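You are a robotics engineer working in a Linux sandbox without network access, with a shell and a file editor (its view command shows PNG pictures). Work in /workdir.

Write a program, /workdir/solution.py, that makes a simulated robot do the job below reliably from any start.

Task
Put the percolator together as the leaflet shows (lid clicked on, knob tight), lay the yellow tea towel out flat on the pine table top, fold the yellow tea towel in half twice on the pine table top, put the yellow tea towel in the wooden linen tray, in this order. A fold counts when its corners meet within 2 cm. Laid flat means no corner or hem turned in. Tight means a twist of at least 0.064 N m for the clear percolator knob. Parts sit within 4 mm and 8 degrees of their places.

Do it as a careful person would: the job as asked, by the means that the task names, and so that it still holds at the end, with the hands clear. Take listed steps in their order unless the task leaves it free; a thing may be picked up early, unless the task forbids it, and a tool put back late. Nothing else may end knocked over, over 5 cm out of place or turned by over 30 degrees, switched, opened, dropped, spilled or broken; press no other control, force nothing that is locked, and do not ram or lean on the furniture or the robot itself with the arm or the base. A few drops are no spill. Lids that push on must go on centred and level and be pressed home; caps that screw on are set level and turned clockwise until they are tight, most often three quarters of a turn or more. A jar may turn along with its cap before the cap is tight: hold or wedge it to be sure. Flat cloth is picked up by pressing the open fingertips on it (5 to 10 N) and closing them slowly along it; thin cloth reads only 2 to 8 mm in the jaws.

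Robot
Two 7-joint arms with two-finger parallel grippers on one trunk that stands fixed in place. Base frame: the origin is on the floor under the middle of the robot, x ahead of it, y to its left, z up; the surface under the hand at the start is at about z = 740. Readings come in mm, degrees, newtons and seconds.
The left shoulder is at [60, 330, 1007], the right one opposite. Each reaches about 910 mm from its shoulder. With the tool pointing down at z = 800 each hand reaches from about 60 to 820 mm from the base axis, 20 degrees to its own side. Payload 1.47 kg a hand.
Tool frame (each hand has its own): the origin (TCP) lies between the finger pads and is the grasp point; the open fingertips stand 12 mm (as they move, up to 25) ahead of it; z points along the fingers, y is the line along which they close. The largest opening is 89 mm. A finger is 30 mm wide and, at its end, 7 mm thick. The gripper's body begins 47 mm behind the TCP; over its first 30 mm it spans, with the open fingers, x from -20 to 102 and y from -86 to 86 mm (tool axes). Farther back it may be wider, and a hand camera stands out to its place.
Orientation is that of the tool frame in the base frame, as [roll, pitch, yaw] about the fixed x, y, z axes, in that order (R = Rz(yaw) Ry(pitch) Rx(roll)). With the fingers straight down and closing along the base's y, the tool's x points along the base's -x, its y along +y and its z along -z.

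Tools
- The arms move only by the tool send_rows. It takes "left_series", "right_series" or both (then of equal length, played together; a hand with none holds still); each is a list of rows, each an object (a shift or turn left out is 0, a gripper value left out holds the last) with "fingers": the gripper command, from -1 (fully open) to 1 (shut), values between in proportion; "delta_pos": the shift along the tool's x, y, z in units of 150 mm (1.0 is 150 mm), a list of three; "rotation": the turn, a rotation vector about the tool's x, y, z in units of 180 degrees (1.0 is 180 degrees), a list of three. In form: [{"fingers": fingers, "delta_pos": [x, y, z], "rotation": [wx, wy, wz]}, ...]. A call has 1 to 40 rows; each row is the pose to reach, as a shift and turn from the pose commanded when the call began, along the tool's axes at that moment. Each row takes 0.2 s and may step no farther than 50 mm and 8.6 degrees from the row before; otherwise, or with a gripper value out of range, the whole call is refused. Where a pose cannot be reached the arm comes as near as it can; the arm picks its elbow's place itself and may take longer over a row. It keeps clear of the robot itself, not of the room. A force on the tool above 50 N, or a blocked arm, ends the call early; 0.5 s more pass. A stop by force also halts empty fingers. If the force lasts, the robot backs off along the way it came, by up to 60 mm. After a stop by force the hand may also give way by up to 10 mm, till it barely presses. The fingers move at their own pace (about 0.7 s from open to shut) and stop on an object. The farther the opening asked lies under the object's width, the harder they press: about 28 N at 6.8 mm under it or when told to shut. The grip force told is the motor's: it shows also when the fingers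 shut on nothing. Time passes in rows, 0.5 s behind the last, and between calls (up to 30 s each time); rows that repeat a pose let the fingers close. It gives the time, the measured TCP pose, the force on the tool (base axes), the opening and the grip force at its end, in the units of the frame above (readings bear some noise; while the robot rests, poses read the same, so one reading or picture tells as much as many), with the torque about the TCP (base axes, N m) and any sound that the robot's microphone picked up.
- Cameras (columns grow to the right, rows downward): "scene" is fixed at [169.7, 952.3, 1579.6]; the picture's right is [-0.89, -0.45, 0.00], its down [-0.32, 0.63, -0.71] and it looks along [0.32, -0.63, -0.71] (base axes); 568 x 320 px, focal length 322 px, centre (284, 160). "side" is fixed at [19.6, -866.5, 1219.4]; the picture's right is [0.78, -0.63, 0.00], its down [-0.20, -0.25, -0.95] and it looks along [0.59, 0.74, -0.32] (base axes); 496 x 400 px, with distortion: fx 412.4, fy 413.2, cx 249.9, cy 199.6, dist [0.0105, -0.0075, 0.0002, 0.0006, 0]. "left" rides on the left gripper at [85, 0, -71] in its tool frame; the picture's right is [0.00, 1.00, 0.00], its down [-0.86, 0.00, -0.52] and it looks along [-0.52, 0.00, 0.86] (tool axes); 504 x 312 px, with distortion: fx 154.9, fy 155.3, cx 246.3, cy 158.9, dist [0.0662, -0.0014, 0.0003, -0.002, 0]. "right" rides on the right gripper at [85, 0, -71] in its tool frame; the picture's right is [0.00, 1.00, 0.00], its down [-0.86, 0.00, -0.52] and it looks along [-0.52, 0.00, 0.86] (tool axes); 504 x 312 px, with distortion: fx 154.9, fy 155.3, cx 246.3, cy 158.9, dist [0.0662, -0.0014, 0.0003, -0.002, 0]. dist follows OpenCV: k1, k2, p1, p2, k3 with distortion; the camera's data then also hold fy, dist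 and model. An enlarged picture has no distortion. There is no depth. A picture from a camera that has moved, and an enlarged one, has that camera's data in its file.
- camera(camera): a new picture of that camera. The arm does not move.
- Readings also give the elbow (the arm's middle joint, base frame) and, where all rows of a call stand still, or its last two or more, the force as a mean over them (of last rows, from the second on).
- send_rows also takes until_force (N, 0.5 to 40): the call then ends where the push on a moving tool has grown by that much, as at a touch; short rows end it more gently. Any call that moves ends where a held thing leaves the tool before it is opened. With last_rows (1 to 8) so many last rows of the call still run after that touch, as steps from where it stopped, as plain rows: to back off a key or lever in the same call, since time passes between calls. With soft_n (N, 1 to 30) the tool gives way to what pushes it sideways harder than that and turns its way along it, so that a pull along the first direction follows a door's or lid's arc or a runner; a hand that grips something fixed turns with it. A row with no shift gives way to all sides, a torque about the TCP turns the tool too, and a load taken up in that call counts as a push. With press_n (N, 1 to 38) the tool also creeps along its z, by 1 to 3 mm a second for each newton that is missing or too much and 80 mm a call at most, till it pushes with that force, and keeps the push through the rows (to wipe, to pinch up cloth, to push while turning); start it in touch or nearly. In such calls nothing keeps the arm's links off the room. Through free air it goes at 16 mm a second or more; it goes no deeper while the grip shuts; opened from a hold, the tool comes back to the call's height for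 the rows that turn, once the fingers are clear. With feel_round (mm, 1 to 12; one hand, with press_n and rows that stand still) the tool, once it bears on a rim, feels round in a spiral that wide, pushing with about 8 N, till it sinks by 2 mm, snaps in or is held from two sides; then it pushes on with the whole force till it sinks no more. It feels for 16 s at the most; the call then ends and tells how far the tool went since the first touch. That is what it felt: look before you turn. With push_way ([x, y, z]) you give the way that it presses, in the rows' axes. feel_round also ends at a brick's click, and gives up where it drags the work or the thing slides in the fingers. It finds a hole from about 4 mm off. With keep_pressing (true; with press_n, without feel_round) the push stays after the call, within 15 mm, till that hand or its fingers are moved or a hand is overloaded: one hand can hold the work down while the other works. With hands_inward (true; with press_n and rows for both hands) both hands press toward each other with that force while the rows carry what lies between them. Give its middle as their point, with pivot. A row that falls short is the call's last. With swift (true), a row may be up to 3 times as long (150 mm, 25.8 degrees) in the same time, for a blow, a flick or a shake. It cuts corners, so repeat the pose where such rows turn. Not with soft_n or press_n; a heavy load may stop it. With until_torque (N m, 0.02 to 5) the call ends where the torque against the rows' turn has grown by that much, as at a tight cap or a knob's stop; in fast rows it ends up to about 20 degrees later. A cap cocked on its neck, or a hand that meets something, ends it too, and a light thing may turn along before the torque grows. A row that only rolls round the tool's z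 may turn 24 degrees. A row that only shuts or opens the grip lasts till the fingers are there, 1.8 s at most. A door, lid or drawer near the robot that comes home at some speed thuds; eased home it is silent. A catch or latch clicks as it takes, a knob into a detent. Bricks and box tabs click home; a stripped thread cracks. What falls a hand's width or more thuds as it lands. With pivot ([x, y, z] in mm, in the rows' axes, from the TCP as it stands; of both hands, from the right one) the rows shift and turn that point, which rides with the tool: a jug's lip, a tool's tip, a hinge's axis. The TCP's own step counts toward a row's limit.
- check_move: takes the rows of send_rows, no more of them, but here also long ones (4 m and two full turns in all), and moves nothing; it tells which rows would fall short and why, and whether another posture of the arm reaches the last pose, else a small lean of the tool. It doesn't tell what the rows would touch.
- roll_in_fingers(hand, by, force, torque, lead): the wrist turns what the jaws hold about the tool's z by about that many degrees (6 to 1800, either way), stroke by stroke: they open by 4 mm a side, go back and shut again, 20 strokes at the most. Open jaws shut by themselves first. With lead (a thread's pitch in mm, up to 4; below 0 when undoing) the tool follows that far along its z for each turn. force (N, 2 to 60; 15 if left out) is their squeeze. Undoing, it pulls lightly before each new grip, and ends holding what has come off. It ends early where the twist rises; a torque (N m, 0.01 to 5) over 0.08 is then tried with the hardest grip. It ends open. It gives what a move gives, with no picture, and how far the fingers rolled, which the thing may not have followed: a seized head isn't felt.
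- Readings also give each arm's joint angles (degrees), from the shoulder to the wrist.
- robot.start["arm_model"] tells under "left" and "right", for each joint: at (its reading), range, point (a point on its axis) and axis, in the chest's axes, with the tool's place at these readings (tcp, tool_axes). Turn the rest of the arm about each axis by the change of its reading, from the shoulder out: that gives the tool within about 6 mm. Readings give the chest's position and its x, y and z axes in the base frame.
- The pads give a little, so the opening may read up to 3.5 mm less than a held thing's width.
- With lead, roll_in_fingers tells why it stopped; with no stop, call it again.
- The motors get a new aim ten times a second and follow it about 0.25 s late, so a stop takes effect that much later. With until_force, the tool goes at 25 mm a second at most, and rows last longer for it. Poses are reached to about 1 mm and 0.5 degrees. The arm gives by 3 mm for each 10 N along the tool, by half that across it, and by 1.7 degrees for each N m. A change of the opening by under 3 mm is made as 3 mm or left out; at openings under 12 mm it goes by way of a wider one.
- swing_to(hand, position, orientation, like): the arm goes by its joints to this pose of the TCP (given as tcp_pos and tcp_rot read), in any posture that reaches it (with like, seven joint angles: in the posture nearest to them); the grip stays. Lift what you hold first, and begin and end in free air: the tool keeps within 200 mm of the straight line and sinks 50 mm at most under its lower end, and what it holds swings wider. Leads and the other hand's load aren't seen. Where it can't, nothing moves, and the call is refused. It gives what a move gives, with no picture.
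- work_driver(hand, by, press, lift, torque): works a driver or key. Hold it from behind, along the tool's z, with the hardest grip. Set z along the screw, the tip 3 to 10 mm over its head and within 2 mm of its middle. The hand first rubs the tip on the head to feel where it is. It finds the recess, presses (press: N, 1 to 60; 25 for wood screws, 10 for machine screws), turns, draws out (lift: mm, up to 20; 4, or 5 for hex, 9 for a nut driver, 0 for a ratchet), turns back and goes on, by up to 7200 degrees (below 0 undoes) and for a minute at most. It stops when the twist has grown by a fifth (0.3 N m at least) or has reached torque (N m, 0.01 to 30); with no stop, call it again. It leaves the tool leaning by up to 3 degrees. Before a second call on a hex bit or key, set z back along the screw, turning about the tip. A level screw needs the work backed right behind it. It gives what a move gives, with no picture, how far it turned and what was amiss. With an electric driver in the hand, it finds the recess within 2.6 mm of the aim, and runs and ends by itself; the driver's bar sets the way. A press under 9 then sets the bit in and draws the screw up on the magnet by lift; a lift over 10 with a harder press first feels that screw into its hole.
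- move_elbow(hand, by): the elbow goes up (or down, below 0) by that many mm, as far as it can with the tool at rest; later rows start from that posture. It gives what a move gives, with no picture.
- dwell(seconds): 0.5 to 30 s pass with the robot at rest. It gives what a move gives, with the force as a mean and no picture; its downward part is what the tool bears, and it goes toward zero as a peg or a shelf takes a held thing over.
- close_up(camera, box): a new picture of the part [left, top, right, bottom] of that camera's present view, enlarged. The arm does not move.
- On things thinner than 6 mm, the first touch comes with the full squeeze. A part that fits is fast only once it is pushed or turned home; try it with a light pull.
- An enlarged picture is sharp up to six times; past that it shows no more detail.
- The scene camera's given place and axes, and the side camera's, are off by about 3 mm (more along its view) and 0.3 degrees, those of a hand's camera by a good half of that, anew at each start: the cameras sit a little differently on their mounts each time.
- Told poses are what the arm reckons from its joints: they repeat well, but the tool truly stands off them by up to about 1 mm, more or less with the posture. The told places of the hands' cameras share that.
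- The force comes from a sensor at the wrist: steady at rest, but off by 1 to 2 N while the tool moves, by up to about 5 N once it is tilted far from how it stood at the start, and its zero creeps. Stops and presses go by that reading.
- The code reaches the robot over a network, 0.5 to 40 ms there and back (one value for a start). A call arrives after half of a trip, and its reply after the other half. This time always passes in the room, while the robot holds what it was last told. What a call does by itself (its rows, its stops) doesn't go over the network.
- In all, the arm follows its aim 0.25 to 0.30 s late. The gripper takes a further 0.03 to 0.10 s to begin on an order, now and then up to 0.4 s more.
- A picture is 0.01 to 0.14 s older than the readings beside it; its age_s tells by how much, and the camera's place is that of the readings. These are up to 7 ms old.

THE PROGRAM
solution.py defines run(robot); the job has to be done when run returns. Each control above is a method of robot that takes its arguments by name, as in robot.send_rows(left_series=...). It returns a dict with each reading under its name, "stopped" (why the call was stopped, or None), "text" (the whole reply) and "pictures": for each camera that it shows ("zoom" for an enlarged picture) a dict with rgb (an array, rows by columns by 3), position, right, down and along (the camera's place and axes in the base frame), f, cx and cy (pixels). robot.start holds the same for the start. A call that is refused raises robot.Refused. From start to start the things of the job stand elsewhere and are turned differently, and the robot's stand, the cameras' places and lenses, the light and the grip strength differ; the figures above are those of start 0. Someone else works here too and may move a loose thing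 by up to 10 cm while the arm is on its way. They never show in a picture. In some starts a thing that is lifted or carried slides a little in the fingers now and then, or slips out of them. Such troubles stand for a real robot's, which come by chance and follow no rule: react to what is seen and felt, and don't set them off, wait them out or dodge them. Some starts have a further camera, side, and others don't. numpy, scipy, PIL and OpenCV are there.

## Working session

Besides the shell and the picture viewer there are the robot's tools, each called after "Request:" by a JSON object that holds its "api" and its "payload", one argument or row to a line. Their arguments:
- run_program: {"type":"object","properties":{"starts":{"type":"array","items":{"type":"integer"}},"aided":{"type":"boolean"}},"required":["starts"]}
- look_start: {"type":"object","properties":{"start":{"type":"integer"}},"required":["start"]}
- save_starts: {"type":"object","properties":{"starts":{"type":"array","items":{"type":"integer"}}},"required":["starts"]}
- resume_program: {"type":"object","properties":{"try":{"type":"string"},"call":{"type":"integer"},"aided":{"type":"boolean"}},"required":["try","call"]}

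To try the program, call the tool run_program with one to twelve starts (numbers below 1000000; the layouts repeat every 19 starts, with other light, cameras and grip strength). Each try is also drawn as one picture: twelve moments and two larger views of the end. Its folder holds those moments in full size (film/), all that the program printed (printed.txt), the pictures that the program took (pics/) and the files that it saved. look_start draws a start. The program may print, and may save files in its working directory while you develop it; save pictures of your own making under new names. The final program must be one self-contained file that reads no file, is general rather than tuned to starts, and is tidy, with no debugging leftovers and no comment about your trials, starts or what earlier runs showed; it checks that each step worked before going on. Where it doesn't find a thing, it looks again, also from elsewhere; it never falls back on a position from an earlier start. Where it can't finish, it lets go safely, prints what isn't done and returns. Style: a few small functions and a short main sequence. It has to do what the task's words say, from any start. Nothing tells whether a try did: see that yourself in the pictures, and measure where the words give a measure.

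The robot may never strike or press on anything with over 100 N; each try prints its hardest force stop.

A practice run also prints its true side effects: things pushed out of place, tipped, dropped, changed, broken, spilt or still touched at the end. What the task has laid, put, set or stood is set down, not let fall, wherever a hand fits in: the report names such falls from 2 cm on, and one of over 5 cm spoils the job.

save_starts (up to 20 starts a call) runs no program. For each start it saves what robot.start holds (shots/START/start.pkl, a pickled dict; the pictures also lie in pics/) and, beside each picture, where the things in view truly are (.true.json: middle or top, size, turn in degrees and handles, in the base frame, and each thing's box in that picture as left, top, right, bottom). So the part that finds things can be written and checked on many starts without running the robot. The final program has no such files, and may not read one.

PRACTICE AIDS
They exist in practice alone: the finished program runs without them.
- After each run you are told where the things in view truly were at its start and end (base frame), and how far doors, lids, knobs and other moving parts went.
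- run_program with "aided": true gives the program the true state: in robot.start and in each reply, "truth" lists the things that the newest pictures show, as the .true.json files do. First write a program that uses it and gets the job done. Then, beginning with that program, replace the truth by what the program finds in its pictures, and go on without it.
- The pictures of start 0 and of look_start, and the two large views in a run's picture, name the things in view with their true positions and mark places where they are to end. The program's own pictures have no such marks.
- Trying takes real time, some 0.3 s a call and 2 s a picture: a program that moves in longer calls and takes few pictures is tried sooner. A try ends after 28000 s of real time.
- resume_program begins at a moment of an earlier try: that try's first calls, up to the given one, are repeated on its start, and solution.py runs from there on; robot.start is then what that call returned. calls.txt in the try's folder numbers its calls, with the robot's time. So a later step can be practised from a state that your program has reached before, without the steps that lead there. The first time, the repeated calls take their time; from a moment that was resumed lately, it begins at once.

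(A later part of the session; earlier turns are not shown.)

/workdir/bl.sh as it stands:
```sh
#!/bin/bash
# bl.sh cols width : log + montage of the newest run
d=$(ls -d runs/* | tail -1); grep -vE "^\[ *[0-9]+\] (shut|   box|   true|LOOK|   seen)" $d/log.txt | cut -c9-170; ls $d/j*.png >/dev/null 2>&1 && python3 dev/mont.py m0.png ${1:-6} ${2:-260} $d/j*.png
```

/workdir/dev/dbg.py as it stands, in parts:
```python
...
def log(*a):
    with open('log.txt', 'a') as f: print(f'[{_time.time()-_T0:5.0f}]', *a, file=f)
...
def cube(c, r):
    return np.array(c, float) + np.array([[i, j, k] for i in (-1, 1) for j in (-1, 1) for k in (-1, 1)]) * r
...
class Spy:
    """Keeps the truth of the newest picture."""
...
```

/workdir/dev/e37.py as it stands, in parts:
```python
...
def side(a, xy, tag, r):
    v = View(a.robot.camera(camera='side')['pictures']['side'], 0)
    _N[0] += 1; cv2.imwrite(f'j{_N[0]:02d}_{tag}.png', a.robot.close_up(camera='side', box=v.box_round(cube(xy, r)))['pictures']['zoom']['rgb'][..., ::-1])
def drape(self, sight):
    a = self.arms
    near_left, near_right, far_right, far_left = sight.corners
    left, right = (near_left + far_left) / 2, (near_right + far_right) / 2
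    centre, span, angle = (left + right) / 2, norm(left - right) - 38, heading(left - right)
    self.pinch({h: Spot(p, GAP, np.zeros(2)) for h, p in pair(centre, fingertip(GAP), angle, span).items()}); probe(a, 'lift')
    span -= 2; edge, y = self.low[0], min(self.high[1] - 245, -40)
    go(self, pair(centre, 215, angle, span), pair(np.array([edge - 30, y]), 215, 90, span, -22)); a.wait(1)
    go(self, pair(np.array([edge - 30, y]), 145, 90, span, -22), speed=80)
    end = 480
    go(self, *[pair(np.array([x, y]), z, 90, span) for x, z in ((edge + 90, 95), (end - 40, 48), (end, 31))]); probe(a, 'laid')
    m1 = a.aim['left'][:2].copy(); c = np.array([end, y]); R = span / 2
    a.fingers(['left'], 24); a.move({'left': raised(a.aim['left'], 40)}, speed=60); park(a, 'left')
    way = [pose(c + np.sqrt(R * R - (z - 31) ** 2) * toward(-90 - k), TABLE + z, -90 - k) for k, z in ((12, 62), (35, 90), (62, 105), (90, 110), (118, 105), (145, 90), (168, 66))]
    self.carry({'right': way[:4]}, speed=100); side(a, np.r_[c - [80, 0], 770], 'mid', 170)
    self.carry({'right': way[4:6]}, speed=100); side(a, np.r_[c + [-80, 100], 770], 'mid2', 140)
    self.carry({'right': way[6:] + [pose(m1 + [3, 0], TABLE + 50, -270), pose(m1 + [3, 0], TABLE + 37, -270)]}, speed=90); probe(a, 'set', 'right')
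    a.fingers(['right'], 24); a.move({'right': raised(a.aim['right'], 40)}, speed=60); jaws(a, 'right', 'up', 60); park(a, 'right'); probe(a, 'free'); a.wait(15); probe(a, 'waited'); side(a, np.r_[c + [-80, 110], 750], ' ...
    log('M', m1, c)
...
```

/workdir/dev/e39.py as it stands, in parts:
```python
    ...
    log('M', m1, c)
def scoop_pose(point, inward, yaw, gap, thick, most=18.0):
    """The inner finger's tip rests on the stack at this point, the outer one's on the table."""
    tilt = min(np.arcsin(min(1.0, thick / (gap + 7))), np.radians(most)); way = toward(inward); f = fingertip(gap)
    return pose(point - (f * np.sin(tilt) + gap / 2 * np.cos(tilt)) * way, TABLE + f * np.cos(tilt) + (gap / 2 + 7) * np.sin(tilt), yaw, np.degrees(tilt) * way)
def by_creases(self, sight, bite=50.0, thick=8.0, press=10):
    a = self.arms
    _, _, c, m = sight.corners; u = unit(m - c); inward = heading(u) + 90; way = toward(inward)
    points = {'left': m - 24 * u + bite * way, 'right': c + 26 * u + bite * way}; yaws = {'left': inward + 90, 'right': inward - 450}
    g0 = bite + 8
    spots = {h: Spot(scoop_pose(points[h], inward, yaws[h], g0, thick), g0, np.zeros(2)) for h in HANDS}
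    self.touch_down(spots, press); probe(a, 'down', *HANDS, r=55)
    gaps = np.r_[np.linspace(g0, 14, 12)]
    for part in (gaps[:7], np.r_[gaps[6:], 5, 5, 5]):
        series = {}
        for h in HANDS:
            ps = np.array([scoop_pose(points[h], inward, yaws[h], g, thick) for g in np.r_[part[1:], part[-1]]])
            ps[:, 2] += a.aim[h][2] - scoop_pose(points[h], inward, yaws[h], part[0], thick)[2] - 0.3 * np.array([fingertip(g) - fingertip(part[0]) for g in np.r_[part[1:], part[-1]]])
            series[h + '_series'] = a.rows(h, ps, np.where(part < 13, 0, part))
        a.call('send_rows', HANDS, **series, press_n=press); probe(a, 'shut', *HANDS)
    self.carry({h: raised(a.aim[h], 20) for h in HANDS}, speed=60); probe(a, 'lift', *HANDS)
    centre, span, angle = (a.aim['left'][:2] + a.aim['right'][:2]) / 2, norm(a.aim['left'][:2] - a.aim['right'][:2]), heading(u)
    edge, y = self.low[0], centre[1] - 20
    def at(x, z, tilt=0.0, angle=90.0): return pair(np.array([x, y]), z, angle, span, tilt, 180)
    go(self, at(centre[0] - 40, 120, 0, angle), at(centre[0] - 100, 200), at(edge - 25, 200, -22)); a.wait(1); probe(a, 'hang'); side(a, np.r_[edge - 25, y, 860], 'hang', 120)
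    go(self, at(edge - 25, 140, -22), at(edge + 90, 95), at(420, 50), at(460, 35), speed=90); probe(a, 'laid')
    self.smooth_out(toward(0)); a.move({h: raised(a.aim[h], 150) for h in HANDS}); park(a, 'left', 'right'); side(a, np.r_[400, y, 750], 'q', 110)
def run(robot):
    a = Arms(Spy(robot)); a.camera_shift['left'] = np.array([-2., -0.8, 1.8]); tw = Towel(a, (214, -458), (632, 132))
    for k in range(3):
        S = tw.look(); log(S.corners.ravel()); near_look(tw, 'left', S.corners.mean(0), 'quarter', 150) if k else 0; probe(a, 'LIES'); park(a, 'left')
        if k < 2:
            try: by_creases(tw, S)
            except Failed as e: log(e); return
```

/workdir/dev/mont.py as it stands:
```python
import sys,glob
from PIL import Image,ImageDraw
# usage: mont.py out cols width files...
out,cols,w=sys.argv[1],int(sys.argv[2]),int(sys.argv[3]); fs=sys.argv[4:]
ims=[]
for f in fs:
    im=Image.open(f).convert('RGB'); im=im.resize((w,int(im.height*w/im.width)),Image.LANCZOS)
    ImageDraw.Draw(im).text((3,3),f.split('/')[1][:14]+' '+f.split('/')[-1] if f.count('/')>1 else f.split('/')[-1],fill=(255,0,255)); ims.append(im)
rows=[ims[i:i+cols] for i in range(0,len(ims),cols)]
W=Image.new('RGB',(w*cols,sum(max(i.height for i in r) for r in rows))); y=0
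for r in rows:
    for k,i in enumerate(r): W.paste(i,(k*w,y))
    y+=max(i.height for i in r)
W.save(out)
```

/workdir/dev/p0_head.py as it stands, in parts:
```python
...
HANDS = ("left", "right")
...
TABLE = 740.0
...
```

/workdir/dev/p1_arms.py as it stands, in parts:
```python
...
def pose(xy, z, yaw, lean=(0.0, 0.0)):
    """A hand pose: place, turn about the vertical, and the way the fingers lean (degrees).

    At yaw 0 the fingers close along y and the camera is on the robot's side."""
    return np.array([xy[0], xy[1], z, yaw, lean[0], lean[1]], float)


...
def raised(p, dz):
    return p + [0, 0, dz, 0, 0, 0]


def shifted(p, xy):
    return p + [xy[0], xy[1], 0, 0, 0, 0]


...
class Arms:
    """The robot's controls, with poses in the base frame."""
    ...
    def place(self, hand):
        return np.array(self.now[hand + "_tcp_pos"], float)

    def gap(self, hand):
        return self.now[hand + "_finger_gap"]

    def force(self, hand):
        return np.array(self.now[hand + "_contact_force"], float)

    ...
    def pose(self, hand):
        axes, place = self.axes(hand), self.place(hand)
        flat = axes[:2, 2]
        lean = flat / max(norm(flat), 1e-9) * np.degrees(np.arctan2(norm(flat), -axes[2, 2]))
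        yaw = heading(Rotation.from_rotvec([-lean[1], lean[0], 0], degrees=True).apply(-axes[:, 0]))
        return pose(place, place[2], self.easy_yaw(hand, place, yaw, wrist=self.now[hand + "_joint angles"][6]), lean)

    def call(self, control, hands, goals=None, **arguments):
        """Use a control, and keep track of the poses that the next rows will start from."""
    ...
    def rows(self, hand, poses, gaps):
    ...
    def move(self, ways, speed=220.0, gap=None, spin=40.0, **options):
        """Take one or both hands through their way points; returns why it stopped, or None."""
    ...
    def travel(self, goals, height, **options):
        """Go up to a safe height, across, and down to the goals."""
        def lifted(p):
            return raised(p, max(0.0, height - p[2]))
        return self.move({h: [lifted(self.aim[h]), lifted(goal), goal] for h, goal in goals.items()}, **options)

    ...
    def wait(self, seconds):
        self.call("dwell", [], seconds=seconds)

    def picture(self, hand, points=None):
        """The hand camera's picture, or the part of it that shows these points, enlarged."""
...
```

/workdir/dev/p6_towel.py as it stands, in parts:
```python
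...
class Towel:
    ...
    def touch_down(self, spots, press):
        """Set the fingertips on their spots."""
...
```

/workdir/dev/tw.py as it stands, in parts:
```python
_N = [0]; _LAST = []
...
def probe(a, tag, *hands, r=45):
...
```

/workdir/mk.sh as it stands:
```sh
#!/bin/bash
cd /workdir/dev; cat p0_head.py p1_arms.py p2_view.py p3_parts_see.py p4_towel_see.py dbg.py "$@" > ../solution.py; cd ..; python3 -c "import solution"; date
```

```bash
cd /workdir && ./bl.sh 6 260
```

```text
[ 316.5  115.8  328.3 -109.9  494.2 -112.1  495.2  108.5]
P LIES    333,112,749   328,103,743   328,106,741   321,87,748    |
P down    333,112,749   328,103,743   328,106,741   322,88,749    | l 478,84,763 g58.8 F8 T0.00,-0.16 r 477,-86,763 g59.1 F10 T-0.12,-0.08
P shut    328,108,749   324,100,743   324,103,741   318,85,749    | l 468,84,768 g34.8 F9 T-0.05,-0.24 r 468,-85,768 g34.5 F10 T-0.11,-0.22
P shut    300,90,749    296,81,743    296,85,741    300,71,750    | l 454,85,766 g5.2 F11 T0.07,0.07 r 451,-84,767 g7.5 F10 T0.01,0.21
P lift    297,85,749    292,76,743    292,79,741    298,66,751    | l 449,85,780 g2.3 F1 T-0.07,0.02 r 449,-86,781 g7.2 F0 T-0.02,0.06
P hang    163,60,768    181,-1,726    175,-9,711    162,48,773    |
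P laid    317,60,741    293,29,741    266,-6,741    318,49,746    |
[ 259.7   28.5  387.8 -185.8  550.8 -118.2  490.7   79. ]
P LIES    333,45,743    310,11,741    287,-24,741   335,32,748    |
P down    333,44,743    310,10,741    287,-24,741   335,32,749    | l 482,50,763 g58.8 F8 T0.16,-0.21 r 527,-97,763 g59.1 F8 T-0.04,-0.23
P shut    329,39,744    309,10,741    287,-24,741   332,26,751    | l 472,48,768 g34.5 F10 T0.02,-0.24 r 518,-101,768 g34.8 F9 T0.04,-0.25
P shut    315,28,751    306,7,741     285,-26,741   321,18,759    | l 456,43,766 g5.6 F9 T0.04,0.07 r 501,-104,768 g8.5 F10 T-0.11,0.27
P lift    314,24,746    305,-1,741    287,-33,741   318,12,753    | l 453,42,780 g2.3 F0 T-0.02,0.03 r 499,-106,781 g6.0 F-0 T-0.06,0.05
P hang    152,25,760    178,-24,726   163,-36,709   161,34,787    |
P laid    315,30,753    318,-1,756    271,-28,741   332,31,742    |
[ 262.7   11.6  382.1 -200.7  543.4 -147.9  501.7   55.5]
P LIES    331,22,753    337,-8,759    289,-37,741   351,22,743    |
```

View /workdir/m0.png

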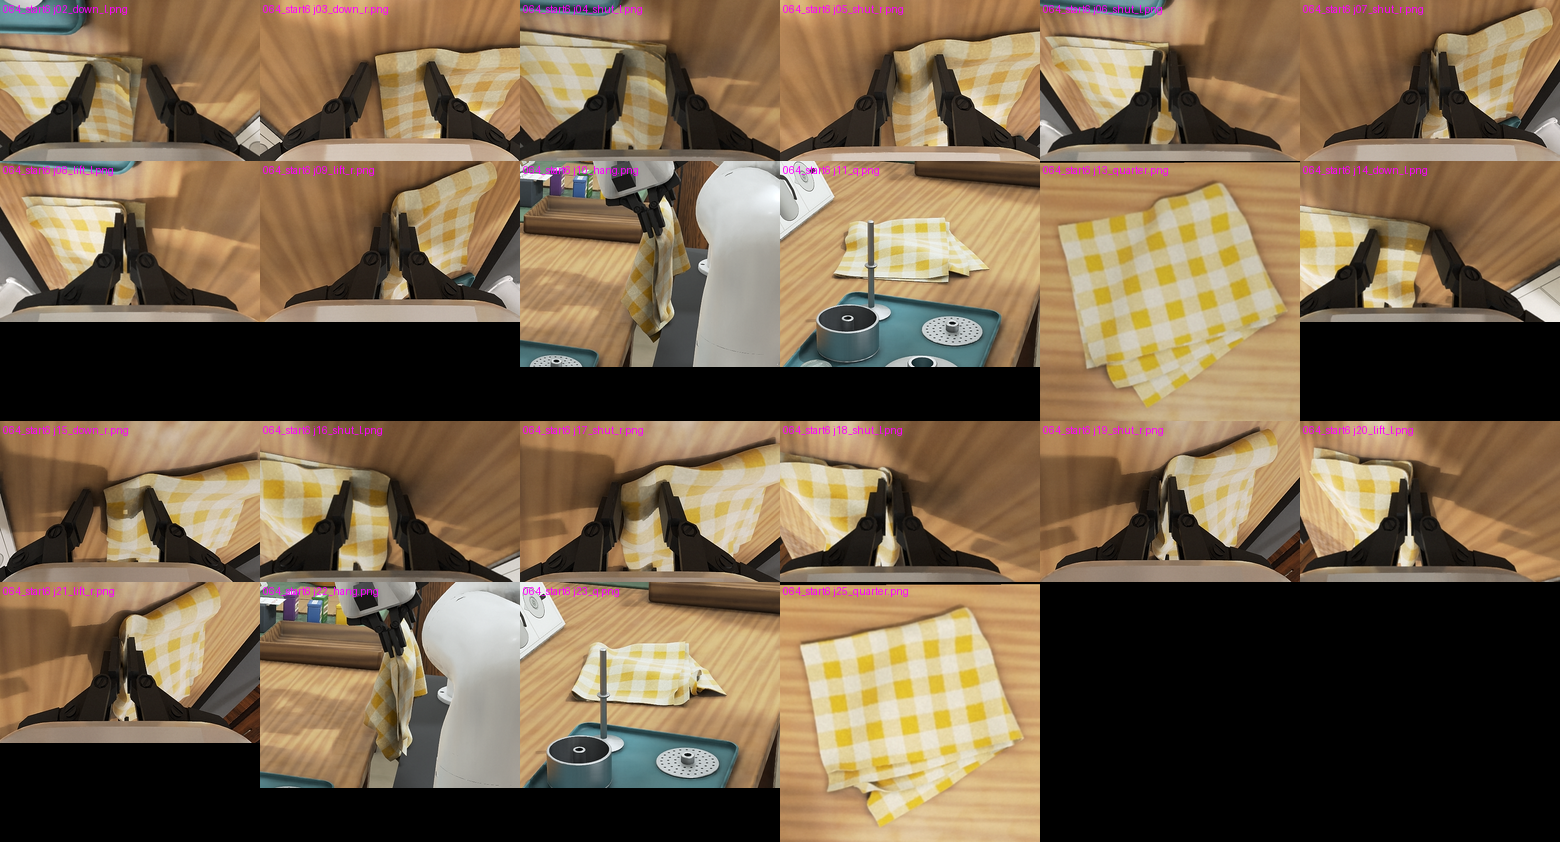

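```bash
cd /workdir
python3 - <<'E'
s=open('/workdir/dev/e39.py').read()
s=s.replace("bite=50.0, thick=8.0, press=10","bite=52.0, thick=5.3, press=24").replace("most=18.0","most=13.0")
s=s.replace("for part in (gaps[:7], np.r_[gaps[6:], 5, 5, 5]):","for part in (gaps[:5], gaps[4:9], gaps[8:], np.r_[gaps[11:], 5, 5, 5]):")
s=s.replace("a.call('send_rows', HANDS, **series, press_n=press); probe(a, 'shut', *HANDS)","a.call('send_rows', HANDS, **series, press_n=press); probe(a, 'shut', 'left'); say2(a)")
s=s.replace("self.touch_down(spots, press); probe(a, 'down', *HANDS, r=55)","self.touch_down(spots, press); probe(a, 'down', 'left', r=55); say2(a)")
s+='''
def say2(a): log('      right', a.place('right'), a.gap('right'), a.force('right')[2], a.now['right_ft_torque'][1], a.now['stopped'])
'''
s=s.replace("if k < 2:","if k < 1:").replace("for k in range(3)","for k in range(2)")
open('/workdir/dev/e40.py','w').write(s)
E
./mk.sh p6_towel.py p7_room.py tw.py e40.py
```

```text
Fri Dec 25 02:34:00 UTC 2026
```

Request:
{"api": "resume_program", "payload": {
  "try": "063_start6",
  "call": 178,
  "aided": true
}}

```text
start 6: the program ran to its end; ended at 399 s after 65 calls; force stops 0; side effects: linen box was pushed out of place; picture: runs/065_start6/film.png
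truly, at the start (base frame, mm): percolator pot middle [581.0, 331.0, 802.0], turned 137.0 degrees; pump stem middle [401.0, 176.0, 808.0], turned -89.0 degrees; grounds basket middle [397.0, 269.0, 764.0], turned -89.0 degrees; spreader plate middle [291.0, 190.0, 750.0], turned -89.0 degrees; percolator lid middle [294.0, 315.0, 756.0], turned -89.0 degrees; clear percolator knob middle [400.0, 358.0, 758.0], turned -89.0 degrees; yellow tea towel middle [452.0, -98.0, 767.0], its own corners [[369.0, -162.0, 741.0], [423.0, -44.0, 741.0], [389.0, -29.0, 741.0], [539.0, -188.0, 741.0]], 20% lying open; pine table top top [620.0, -52.0, 740.0], turned 90.0 degrees; linen box top [396.0, -347.0, 746.0], turned -86.0 degrees; draining tray middle [343.0, 265.0, 746.0], turned -89.0 degrees; percolator leaflet middle [687.0, -55.0, 873.0], turned -92.0 degrees; wooden linen tray middle [396.0, -347.0, 762.0], turned -86.0 degrees
truly, at the end (base frame, mm): percolator pot middle [581.0, 331.0, 802.0], turned 137.0 degrees; pump stem middle [401.0, 176.0, 808.0], turned -89.0 degrees; grounds basket middle [397.0, 269.0, 764.0], turned -89.0 degrees; spreader plate middle [291.0, 190.0, 750.0], turned -89.0 degrees; percolator lid middle [294.0, 315.0, 756.0], turned -89.0 degrees; clear percolator knob middle [400.0, 358.0, 758.0], turned -89.0 degrees; yellow tea towel middle [445.0, -20.0, 745.0], its own corners [[376.0, 96.0, 747.0], [366.0, 83.0, 741.0], [358.0, 79.0, 741.0], [369.0, 74.0, 748.0]], 27% lying open; pine table top top [620.0, -52.0, 740.0], turned 90.0 degrees; linen box top [392.0, -571.0, 746.0], turned -90.0 degrees; wooden linen tray middle [392.0, -571.0, 762.0], turned -90.0 degrees; draining tray middle [343.0, 265.0, 746.0], turned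 -89.0 degrees; swivel spout middle [650.0, 505.0, 792.0], turned -90.0 degrees; nylon bearing ring middle [555.0, 605.0, 744.0], turned -90.0 degrees
```

```bash
cd /workdir && ./bl.sh 4 400
```

```text
[ 316.9  115.4  328.1 -109.7  493.9 -111.6  494.9  107.8]
P LIES    333,112,749   328,103,743   328,106,741   321,87,748    |
P down    333,111,749   328,103,743   328,106,741   322,88,749    | l 476,83,761 g63.2 F24 T0.17,0.47
      right [475.5 -85.2 762.2] 63.2 23.6 0.44 None
P shut    339,112,749   334,104,743   334,107,741   327,89,749    | l 473,83,765 g45.6 F25 T0.19,-0.16
      right [469.9 -85.4 766.2] 42.8 26.0 0.07 None
P shut    335,110,749   330,102,743   330,105,741   324,86,749    | l 462,83,767 g27.9 F23 T0.08,-0.48
      right [461.7 -85.5 767.2] 27.6 23.4 -0.21 None
P shut    330,110,749   326,101,743   326,104,741   320,85,748    | l 453,83,767 g16.8 F24 T0.01,-0.08
      right [455.8 -85.5 767.4] 16.4 22.5 -0.2 None
P shut    328,114,749   323,105,742   324,108,741   318,91,749    | l 445,80,766 g9.2 F26 T-0.09,0.37
      right [447.  -84.4 766.8] 12.3 23.0 0.23 None
P lift    332,124,749   323,113,742   325,117,741   321,101,749   | l 440,83,774 g6.8 F2 T-0.05,0.05 r 439,-84,775 g6.8 F2 T0.00,0.11
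P hang    163,98,806    182,83,794    197,79,783    164,77,802    |
P laid    354,99,747    345,86,741    337,82,741    347,78,749    |
[ 351.6  100.4  367.4 -134.7  529.9 -128.5  538.9   86.5]
P LIES    376,96,747    366,83,741    358,79,741    369,74,748    |
```

View /workdir/m0.png

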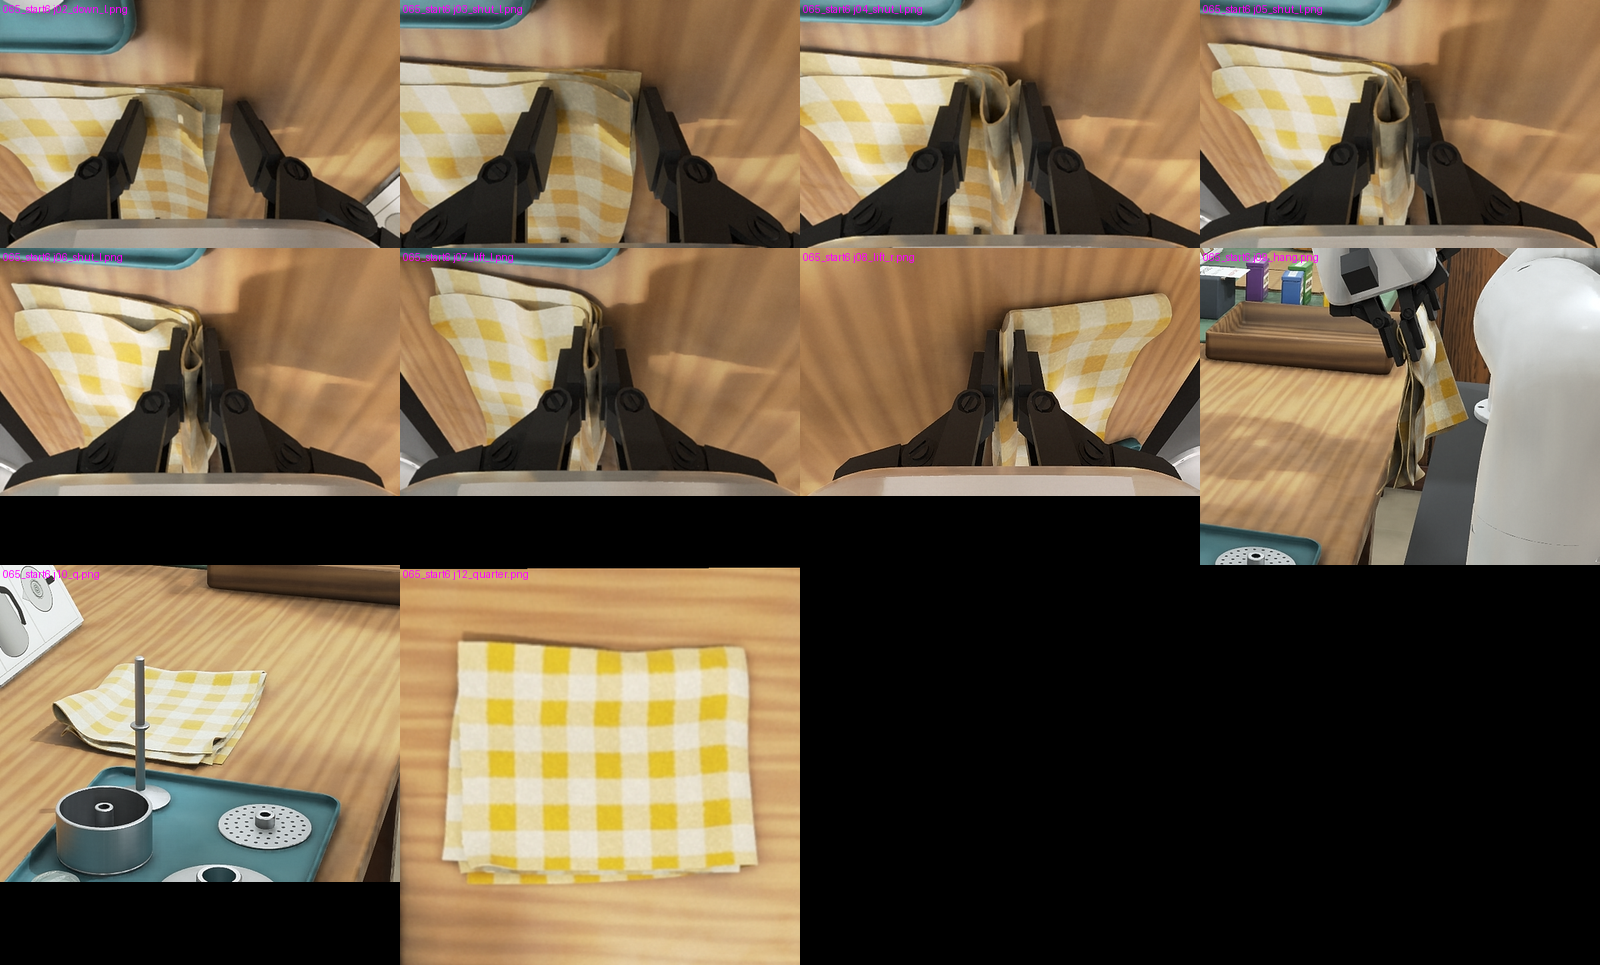

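```bash
cd /workdir
python3 - <<'E'
s=open('/workdir/dev/e37.py').read()
s=s[:s.index('def drape')]
s+='''def press(a, h, p, n, secs, gap):
    a.travel({h: raised(p, 40)}, TABLE + 150, gap=gap); a.move({h: p}, speed=25, until_force=2)
    a.call('send_rows', [h], **{h + '_series': a.rows(h, [a.aim[h]] * secs, [None] * secs)}, press_n=n)
def run(robot):
    a = Arms(Spy(robot)); h = 'right'; w = np.array([335, 70, 750]); side(a, w, 'before', 40); probe(a, 'before')
    p = pose((335, 62), TABLE + 25, 0)
    a.travel({h: raised(p, 150)}, TABLE + 260, gap=0)
    p = pose((338, 62), TABLE + 25, -90)
    press(a, h, p, 30, 15, 0); probe(a, 'pressed'); side(a, w, 'pressed', 40); a.move({h: raised(a.aim[h], 60)}); side(a, w, 'p3', 40); probe(a, 'p3')
    press(a, h, p, 30, 40, 0); a.wait(25); a.move({h: raised(a.aim[h], 60)}); side(a, w, 'p30', 40); probe(a, 'p30')
    p = pose((350, 0), TABLE + 25, 0)
    press(a, h, p, 2, 5, 0); log(a.place(h), a.force(h)); a.move({h: shifted(a.aim[h], (0, 14))}, speed=20); probe(a, 'drag'); a.move({h: raised(a.aim[h], 60)}); side(a, w, 'drag', 40); probe(a, 'up'); side(a, np.array([400, 0, 750]), 'drag', 110)
    p = pose((350, 128), TABLE + 25, 0)
    press(a, h, p, 3, 5, 0); a.move({h: shifted(a.aim[h], (0, -22))}, speed=20); probe(a, 'push'); a.move({h: [shifted(a.aim[h], (0, 15)), shifted(raised(a.aim[h], 60), (0, 15))]}); side(a, w, 'push', 40); probe(a, 'up'); side(a, np.array([400, 0, 750]), 'push', 110)
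'''
s=s.replace("pose((350, 128), TABLE + 25, 0)","pose((350, 123), TABLE + 25, 0)")
open('/workdir/dev/e41.py','w').write(s)
E
./mk.sh p6_towel.py p7_room.py tw.py e41.py
```

```text
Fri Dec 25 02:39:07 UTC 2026
```

Request:
{"api": "resume_program", "payload": {
  "try": "063_start6",
  "call": 178,
  "aided": true
}}

```text
start 6: the program ran to its end; ended at 409 s after 45 calls; force stops 0; side effects: linen box was pushed out of place; picture: runs/066_start6/film.png
truly, at the start (base frame, mm): percolator pot middle [581.0, 331.0, 802.0], turned 137.0 degrees; pump stem middle [401.0, 176.0, 808.0], turned -89.0 degrees; grounds basket middle [397.0, 269.0, 764.0], turned -89.0 degrees; spreader plate middle [291.0, 190.0, 750.0], turned -89.0 degrees; percolator lid middle [294.0, 315.0, 756.0], turned -89.0 degrees; clear percolator knob middle [400.0, 358.0, 758.0], turned -89.0 degrees; yellow tea towel middle [452.0, -98.0, 767.0], its own corners [[369.0, -162.0, 741.0], [423.0, -44.0, 741.0], [389.0, -29.0, 741.0], [539.0, -188.0, 741.0]], 20% lying open; pine table top top [620.0, -52.0, 740.0], turned 90.0 degrees; linen box top [396.0, -347.0, 746.0], turned -86.0 degrees; draining tray middle [343.0, 265.0, 746.0], turned -89.0 degrees; percolator leaflet middle [687.0, -55.0, 873.0], turned -92.0 degrees; wooden linen tray middle [396.0, -347.0, 762.0], turned -86.0 degrees
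truly, at the end (base frame, mm): percolator pot middle [581.0, 331.0, 802.0], turned 137.0 degrees; pump stem middle [402.0, 175.0, 808.0], turned -89.0 degrees; grounds basket middle [398.0, 268.0, 764.0], turned -89.0 degrees; spreader plate middle [291.0, 189.0, 750.0], turned -89.0 degrees; percolator lid middle [294.0, 314.0, 756.0], turned -89.0 degrees; clear percolator knob middle [400.0, 357.0, 758.0], turned -89.0 degrees; yellow tea towel middle [410.0, 0.0, 744.0], its own corners [[344.0, 114.0, 749.0], [339.0, 106.0, 743.0], [339.0, 109.0, 741.0], [331.0, 93.0, 747.0]], 27% lying open; pine table top top [620.0, -52.0, 740.0], turned 90.0 degrees; linen box top [392.0, -571.0, 746.0], turned -90.0 degrees; draining tray middle [343.0, 265.0, 746.0], turned -89.0 degrees; percolator leaflet middle [726.0, -52.0, 873.0], turned -90.0 degrees; swivel spout middle [650.0, 505.0, 792.0], turned -90.0 degrees; nylon bearing ring middle [555.0, 605.0, 744.0], turned -90.0 degrees
```

```bash
cd /workdir && ./bl.sh 4 400
```

```text
P before  333,112,749   328,103,743   328,106,741   321,87,748    |
P pressed 335,115,745   331,108,742   331,110,741   324,94,741    |
SHORT [('r', array([338,  61, 813]), array([340,  65, 828, -89,   0,   0]))] []
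P p3      334,113,749   329,104,743   329,107,741   322,89,747    |
SHORT [('r', array([338,  62, 812]), array([340,  65, 828, -89,   0,   0]))] []
P p30     335,115,749   330,106,743   330,109,741   323,91,747    |
[350.4   0.  769.4] [-0.1  0.4  2.4]
P drag    344,128,749   338,119,743   338,122,741   330,105,746   |
P up      344,128,749   338,119,743   338,122,741   330,105,747   |
P push    344,105,741   338,98,741    339,100,741   332,89,742    |
P up      344,114,749   339,106,743   339,109,741   331,93,747    |
```

View /workdir/m0.png

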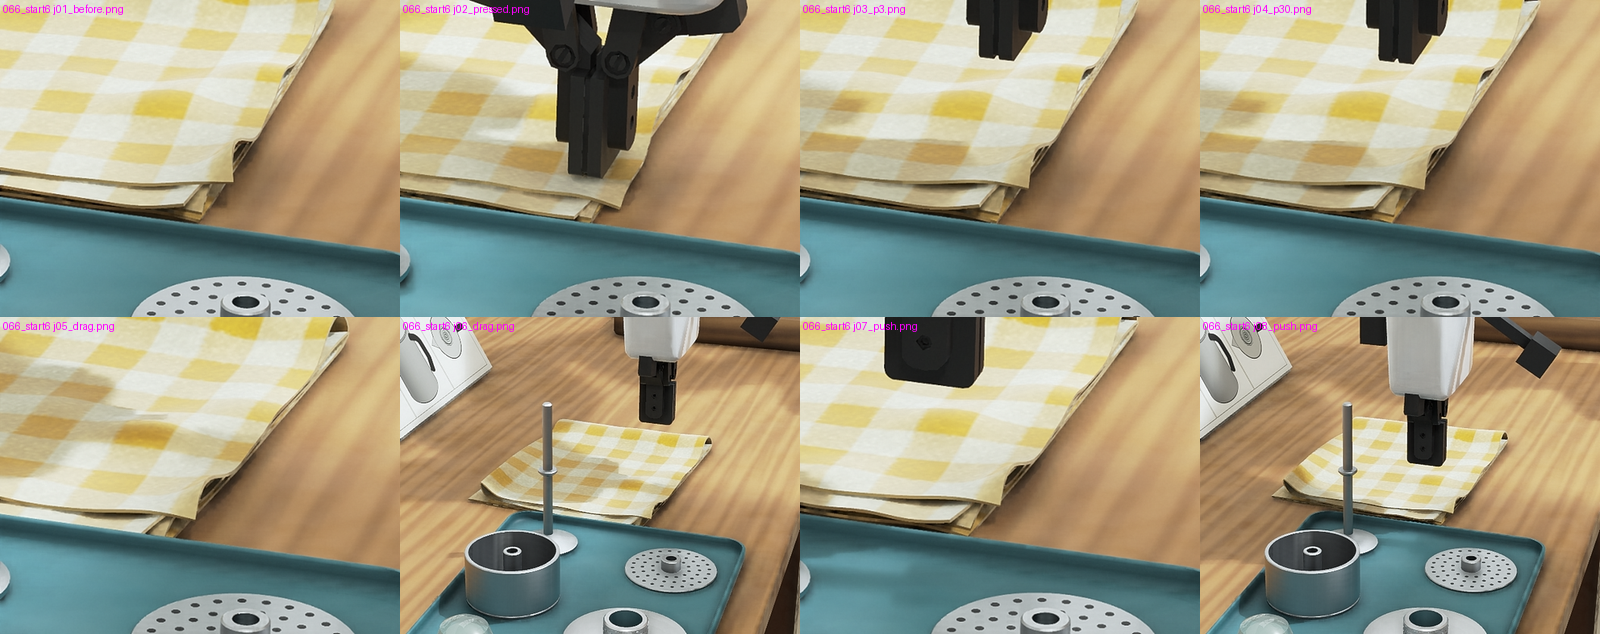

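```bash
cd /workdir
python3 - <<'E'
s=open('/workdir/dev/e37.py').read()
s=s[:s.index('def drape')]
s+='''def run(robot):
    a = Arms(Spy(robot)); h = 'right'; w = np.array([335, -105, 750]); probe(a, 'before')
    def see(tag):
        v = a.picture(h, cube(w, 32)); _N[0] += 1; cv2.imwrite(f'j{_N[0]:02d}_{tag}.png', v.rgb[..., ::-1]); probe(a, tag)
    a.travel({h: pose((345, -110), TABLE + 60, 0, (0, 0))}, TABLE + 260, gap=0); see('over')
    for x in (345, 390, 435):
        a.move({h: [pose((x, -113), TABLE + 60, 0), pose((x, -113), TABLE + 47, 0)]}, speed=60); see('touch') if x < 350 else 0
        a.move({h: pose((x, -106), TABLE + 40, 0)}, speed=25); see('half') if x < 350 else 0
        a.move({h: pose((x, -100), TABLE + 33, 0)}, speed=25)
        a.call('send_rows', [h], **{h + '_series': a.rows(h, [a.aim[h]] * 6, [None] * 6)}, press_n=20); see('down'); log(a.place(h))
        a.move({h: pose((x, -100), TABLE + 65, 0)}, speed=60); see('up')
    side(a, np.array([400, 0, 750]), 'end', 110)
'''
open('/workdir/dev/e42.py','w').write(s)
E
./mk.sh p6_towel.py p7_room.py tw.py e42.py
```

```text
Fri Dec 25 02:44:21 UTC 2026
```

Request:
{"api": "resume_program", "payload": {
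  "try": "063_start6",
  "call": 178,
  "aided": true
}}

```text
start 6: the program ran to its end; ended at 361 s after 47 calls; force stops 0; side effects: linen box was pushed out of place; picture: runs/067_start6/film.png
truly, at the start (base frame, mm): percolator pot middle [581.0, 331.0, 802.0], turned 137.0 degrees; pump stem middle [401.0, 176.0, 808.0], turned -89.0 degrees; grounds basket middle [397.0, 269.0, 764.0], turned -89.0 degrees; spreader plate middle [291.0, 190.0, 750.0], turned -89.0 degrees; percolator lid middle [294.0, 315.0, 756.0], turned -89.0 degrees; clear percolator knob middle [400.0, 358.0, 758.0], turned -89.0 degrees; yellow tea towel middle [452.0, -98.0, 767.0], its own corners [[369.0, -162.0, 741.0], [423.0, -44.0, 741.0], [389.0, -29.0, 741.0], [539.0, -188.0, 741.0]], 20% lying open; pine table top top [620.0, -52.0, 740.0], turned 90.0 degrees; linen box top [396.0, -347.0, 746.0], turned -86.0 degrees; draining tray middle [343.0, 265.0, 746.0], turned -89.0 degrees; percolator leaflet middle [687.0, -55.0, 873.0], turned -92.0 degrees; wooden linen tray middle [396.0, -347.0, 762.0], turned -86.0 degrees
truly, at the end (base frame, mm): percolator pot middle [581.0, 331.0, 802.0], turned 137.0 degrees; pump stem middle [401.0, 176.0, 808.0], turned -89.0 degrees; grounds basket middle [397.0, 269.0, 764.0], turned -89.0 degrees; spreader plate middle [291.0, 190.0, 750.0], turned -89.0 degrees; percolator lid middle [294.0, 315.0, 756.0], turned -89.0 degrees; clear percolator knob middle [400.0, 358.0, 758.0], turned -89.0 degrees; yellow tea towel middle [406.0, 2.0, 744.0], its own corners [[333.0, 112.0, 749.0], [328.0, 103.0, 743.0], [328.0, 106.0, 741.0], [321.0, 88.0, 749.0]], 26% lying open; pine table top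 top [620.0, -52.0, 740.0], turned 90.0 degrees; linen box top [392.0, -571.0, 746.0], turned -90.0 degrees; percolator leaflet middle [726.0, -52.0, 873.0], turned -90.0 degrees; draining tray middle [343.0, 265.0, 746.0], turned -89.0 degrees; swivel spout middle [650.0, 505.0, 792.0], turned -90.0 degrees; nylon bearing ring middle [555.0, 605.0, 744.0], turned -90.0 degrees
```

```bash
cd /workdir && ./bl.sh 5 320
```

```text
P before  333,112,749   328,103,743   328,106,741   321,87,748    |
P over    333,112,749   328,103,743   328,106,741   321,87,748    |
P touch   333,112,749   328,103,743   328,106,741   321,87,748    |
P half    333,112,749   328,103,743   328,106,741   321,87,749    |
P down    333,112,749   328,103,743   328,106,741   321,87,749    |
[346.7 -98.3 769.6]
P up      333,112,749   328,103,743   328,106,741   321,87,749    |
P down    333,112,749   328,103,743   328,106,741   321,87,749    |
[391.8 -98.7 769.4]
P up      333,112,749   328,103,743   328,106,741   321,88,749    |
P down    333,112,749   328,103,743   328,106,741   321,88,749    |
[437.7 -98.5 768.9]
P up      333,112,749   328,103,743   328,106,741   321,88,749    |
```

View /workdir/m0.png

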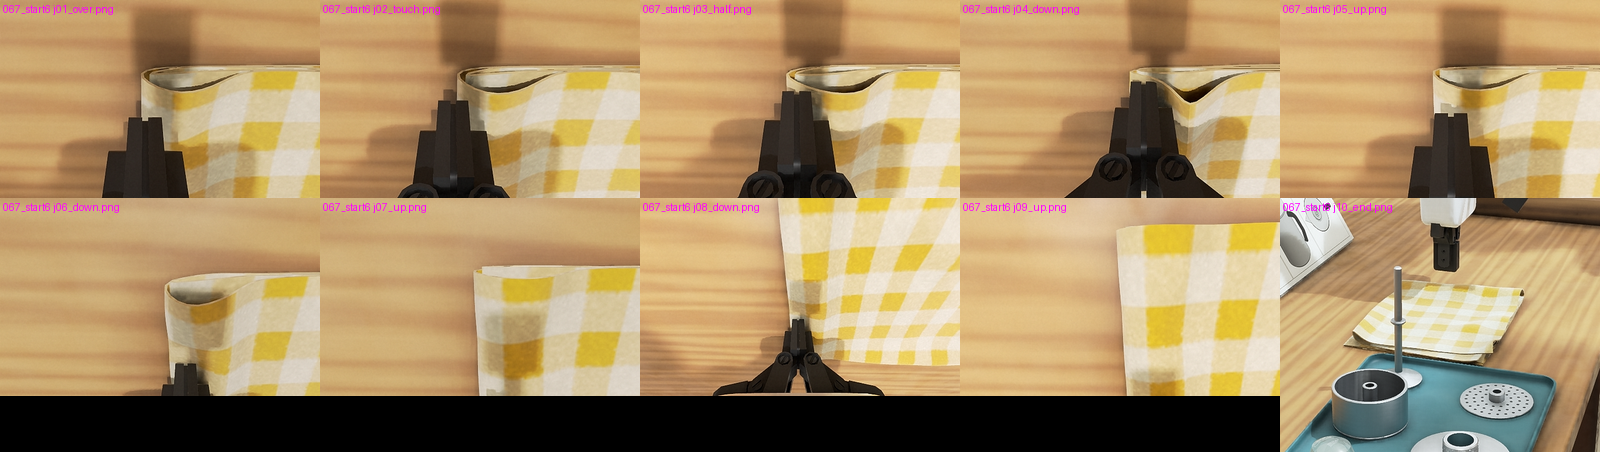

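```bash
cd /workdir
python3 - <<'E'
s=open('/workdir/dev/e37.py').read()
s=s[:s.index('def drape')]
s+='''def run(robot):
    a = Arms(Spy(robot)); h = 'right'; w = np.array([335, -105, 750]); probe(a, 'before')
    def see(tag):
        v = a.picture(h, cube(w, 32)); _N[0] += 1; cv2.imwrite(f'j{_N[0]:02d}_{tag}.png', v.rgb[..., ::-1]); probe(a, tag)
    def press(h, n, rows=6): a.call('send_rows', [h], **{h + '_series': a.rows(h, [a.aim[h]] * rows, [None] * rows)}, press_n=n)
    x = 343; yaw = 0
    a.travel({h: pose((x, -101), TABLE + 60, yaw, (0, 5)), 'left': pose((350, 80), TABLE + 60, 180, (0, -5))}, TABLE + 260, gap=0); see('over')
    a.move({h: pose((x, -101), TABLE + 33, yaw, (0, 5))}, speed=25); press(h, 20); a.wait(30); see('down')
    a.move({h: pose((x, -101), TABLE + 65, yaw, (0, 5))}, speed=60); see('up30')
    a.move({h: pose((x, -101), TABLE + 33, yaw, (0, 5))}, speed=25); press(h, 8); see('pin')
    g = 'left'; a.move({g: pose((350, 72), TABLE + 50, 180, (0, -5))}); a.move({g: pose((350, 72), TABLE + 30, 180, (0, -5))}, speed=25, until_force=1.0); press(g, 1.5); log(a.place(g), a.force(g))
    for k in range(3):
        a.move({g: shifted(a.aim[g], (0, 6))}, speed=20, press_n=1.5); see('drawn'); log(a.place(g), a.force(g))
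    a.move({h: raised(a.aim[h], 35)}, speed=60); see('unpin'); a.move({g: raised(a.aim[g], 35)}, speed=60); a.wait(3); see('free')
    side(a, np.array([400, 0, 750]), 'end', 110)
'''
open('/workdir/dev/e43.py','w').write(s)
E
./mk.sh p6_towel.py p7_room.py tw.py e43.py
```

```text
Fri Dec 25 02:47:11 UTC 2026
```

Request:
{"api": "resume_program", "payload": {
  "try": "063_start6",
  "call": 178,
  "aided": true
}}

```text
start 6: the program ran to its end; ended at 393 s after 47 calls; force stops 0; side effects: linen box was pushed out of place; picture: runs/068_start6/film.png
truly, at the start (base frame, mm): percolator pot middle [581.0, 331.0, 802.0], turned 137.0 degrees; pump stem middle [401.0, 176.0, 808.0], turned -89.0 degrees; grounds basket middle [397.0, 269.0, 764.0], turned -89.0 degrees; spreader plate middle [291.0, 190.0, 750.0], turned -89.0 degrees; percolator lid middle [294.0, 315.0, 756.0], turned -89.0 degrees; clear percolator knob middle [400.0, 358.0, 758.0], turned -89.0 degrees; yellow tea towel middle [452.0, -98.0, 767.0], its own corners [[369.0, -162.0, 741.0], [423.0, -44.0, 741.0], [389.0, -29.0, 741.0], [539.0, -188.0, 741.0]], 20% lying open; pine table top top [620.0, -52.0, 740.0], turned 90.0 degrees; linen box top [396.0, -347.0, 746.0], turned -86.0 degrees; draining tray middle [343.0, 265.0, 746.0], turned -89.0 degrees; percolator leaflet middle [687.0, -55.0, 873.0], turned -92.0 degrees; wooden linen tray middle [396.0, -347.0, 762.0], turned -86.0 degrees
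truly, at the end (base frame, mm): percolator pot middle [581.0, 331.0, 802.0], turned 137.0 degrees; pump stem middle [401.0, 176.0, 808.0], turned -89.0 degrees; grounds basket middle [397.0, 269.0, 764.0], turned -89.0 degrees; spreader plate middle [291.0, 190.0, 750.0], turned -89.0 degrees; percolator lid middle [294.0, 315.0, 756.0], turned -89.0 degrees; clear percolator knob middle [400.0, 358.0, 758.0], turned -89.0 degrees; yellow tea towel middle [406.0, 1.0, 743.0], its own corners [[332.0, 112.0, 748.0], [328.0, 104.0, 742.0], [328.0, 107.0, 741.0], [323.0, 97.0, 746.0]], 26% lying open; pine table top top [620.0, -52.0, 740.0], turned 90.0 degrees; linen box top [392.0, -571.0, 746.0], turned -90.0 degrees; draining tray middle [343.0, 265.0, 746.0], turned -89.0 degrees; percolator leaflet middle [726.0, -52.0, 873.0], turned -90.0 degrees
```

```bash
cd /workdir && ./bl.sh 5 320
```

```text
P before  333,112,749   328,103,743   328,106,741   321,87,748    |
P over    333,112,749   328,103,743   328,106,741   321,87,748    |
P down    332,111,749   328,103,743   328,106,741   321,87,749    |
P up30    332,111,749   328,103,743   328,106,741   321,87,749    |
P pin     332,111,749   328,103,743   328,106,741   321,87,748    |
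[349.5  71.9 770.8] [0.3 0.4 1. ]
P drawn   332,112,745   328,104,742   328,107,741   322,96,741    |
[349.6  77.5 770.3] [ 0.5 -0.4  1.8]
P drawn   332,112,743   328,104,742   328,107,741   322,100,741   |
[349.7  83.3 770.1] [ 0.7 -1.3  2.3]
P drawn   332,112,743   327,104,742   328,106,741   321,100,743   |
[349.3  89.5 770.4] [ 1.1 -0.6  1.5]
P unpin   332,112,743   328,104,742   328,106,741   322,100,743   |
P free    332,112,748   328,104,742   328,107,741   323,97,746    |
```

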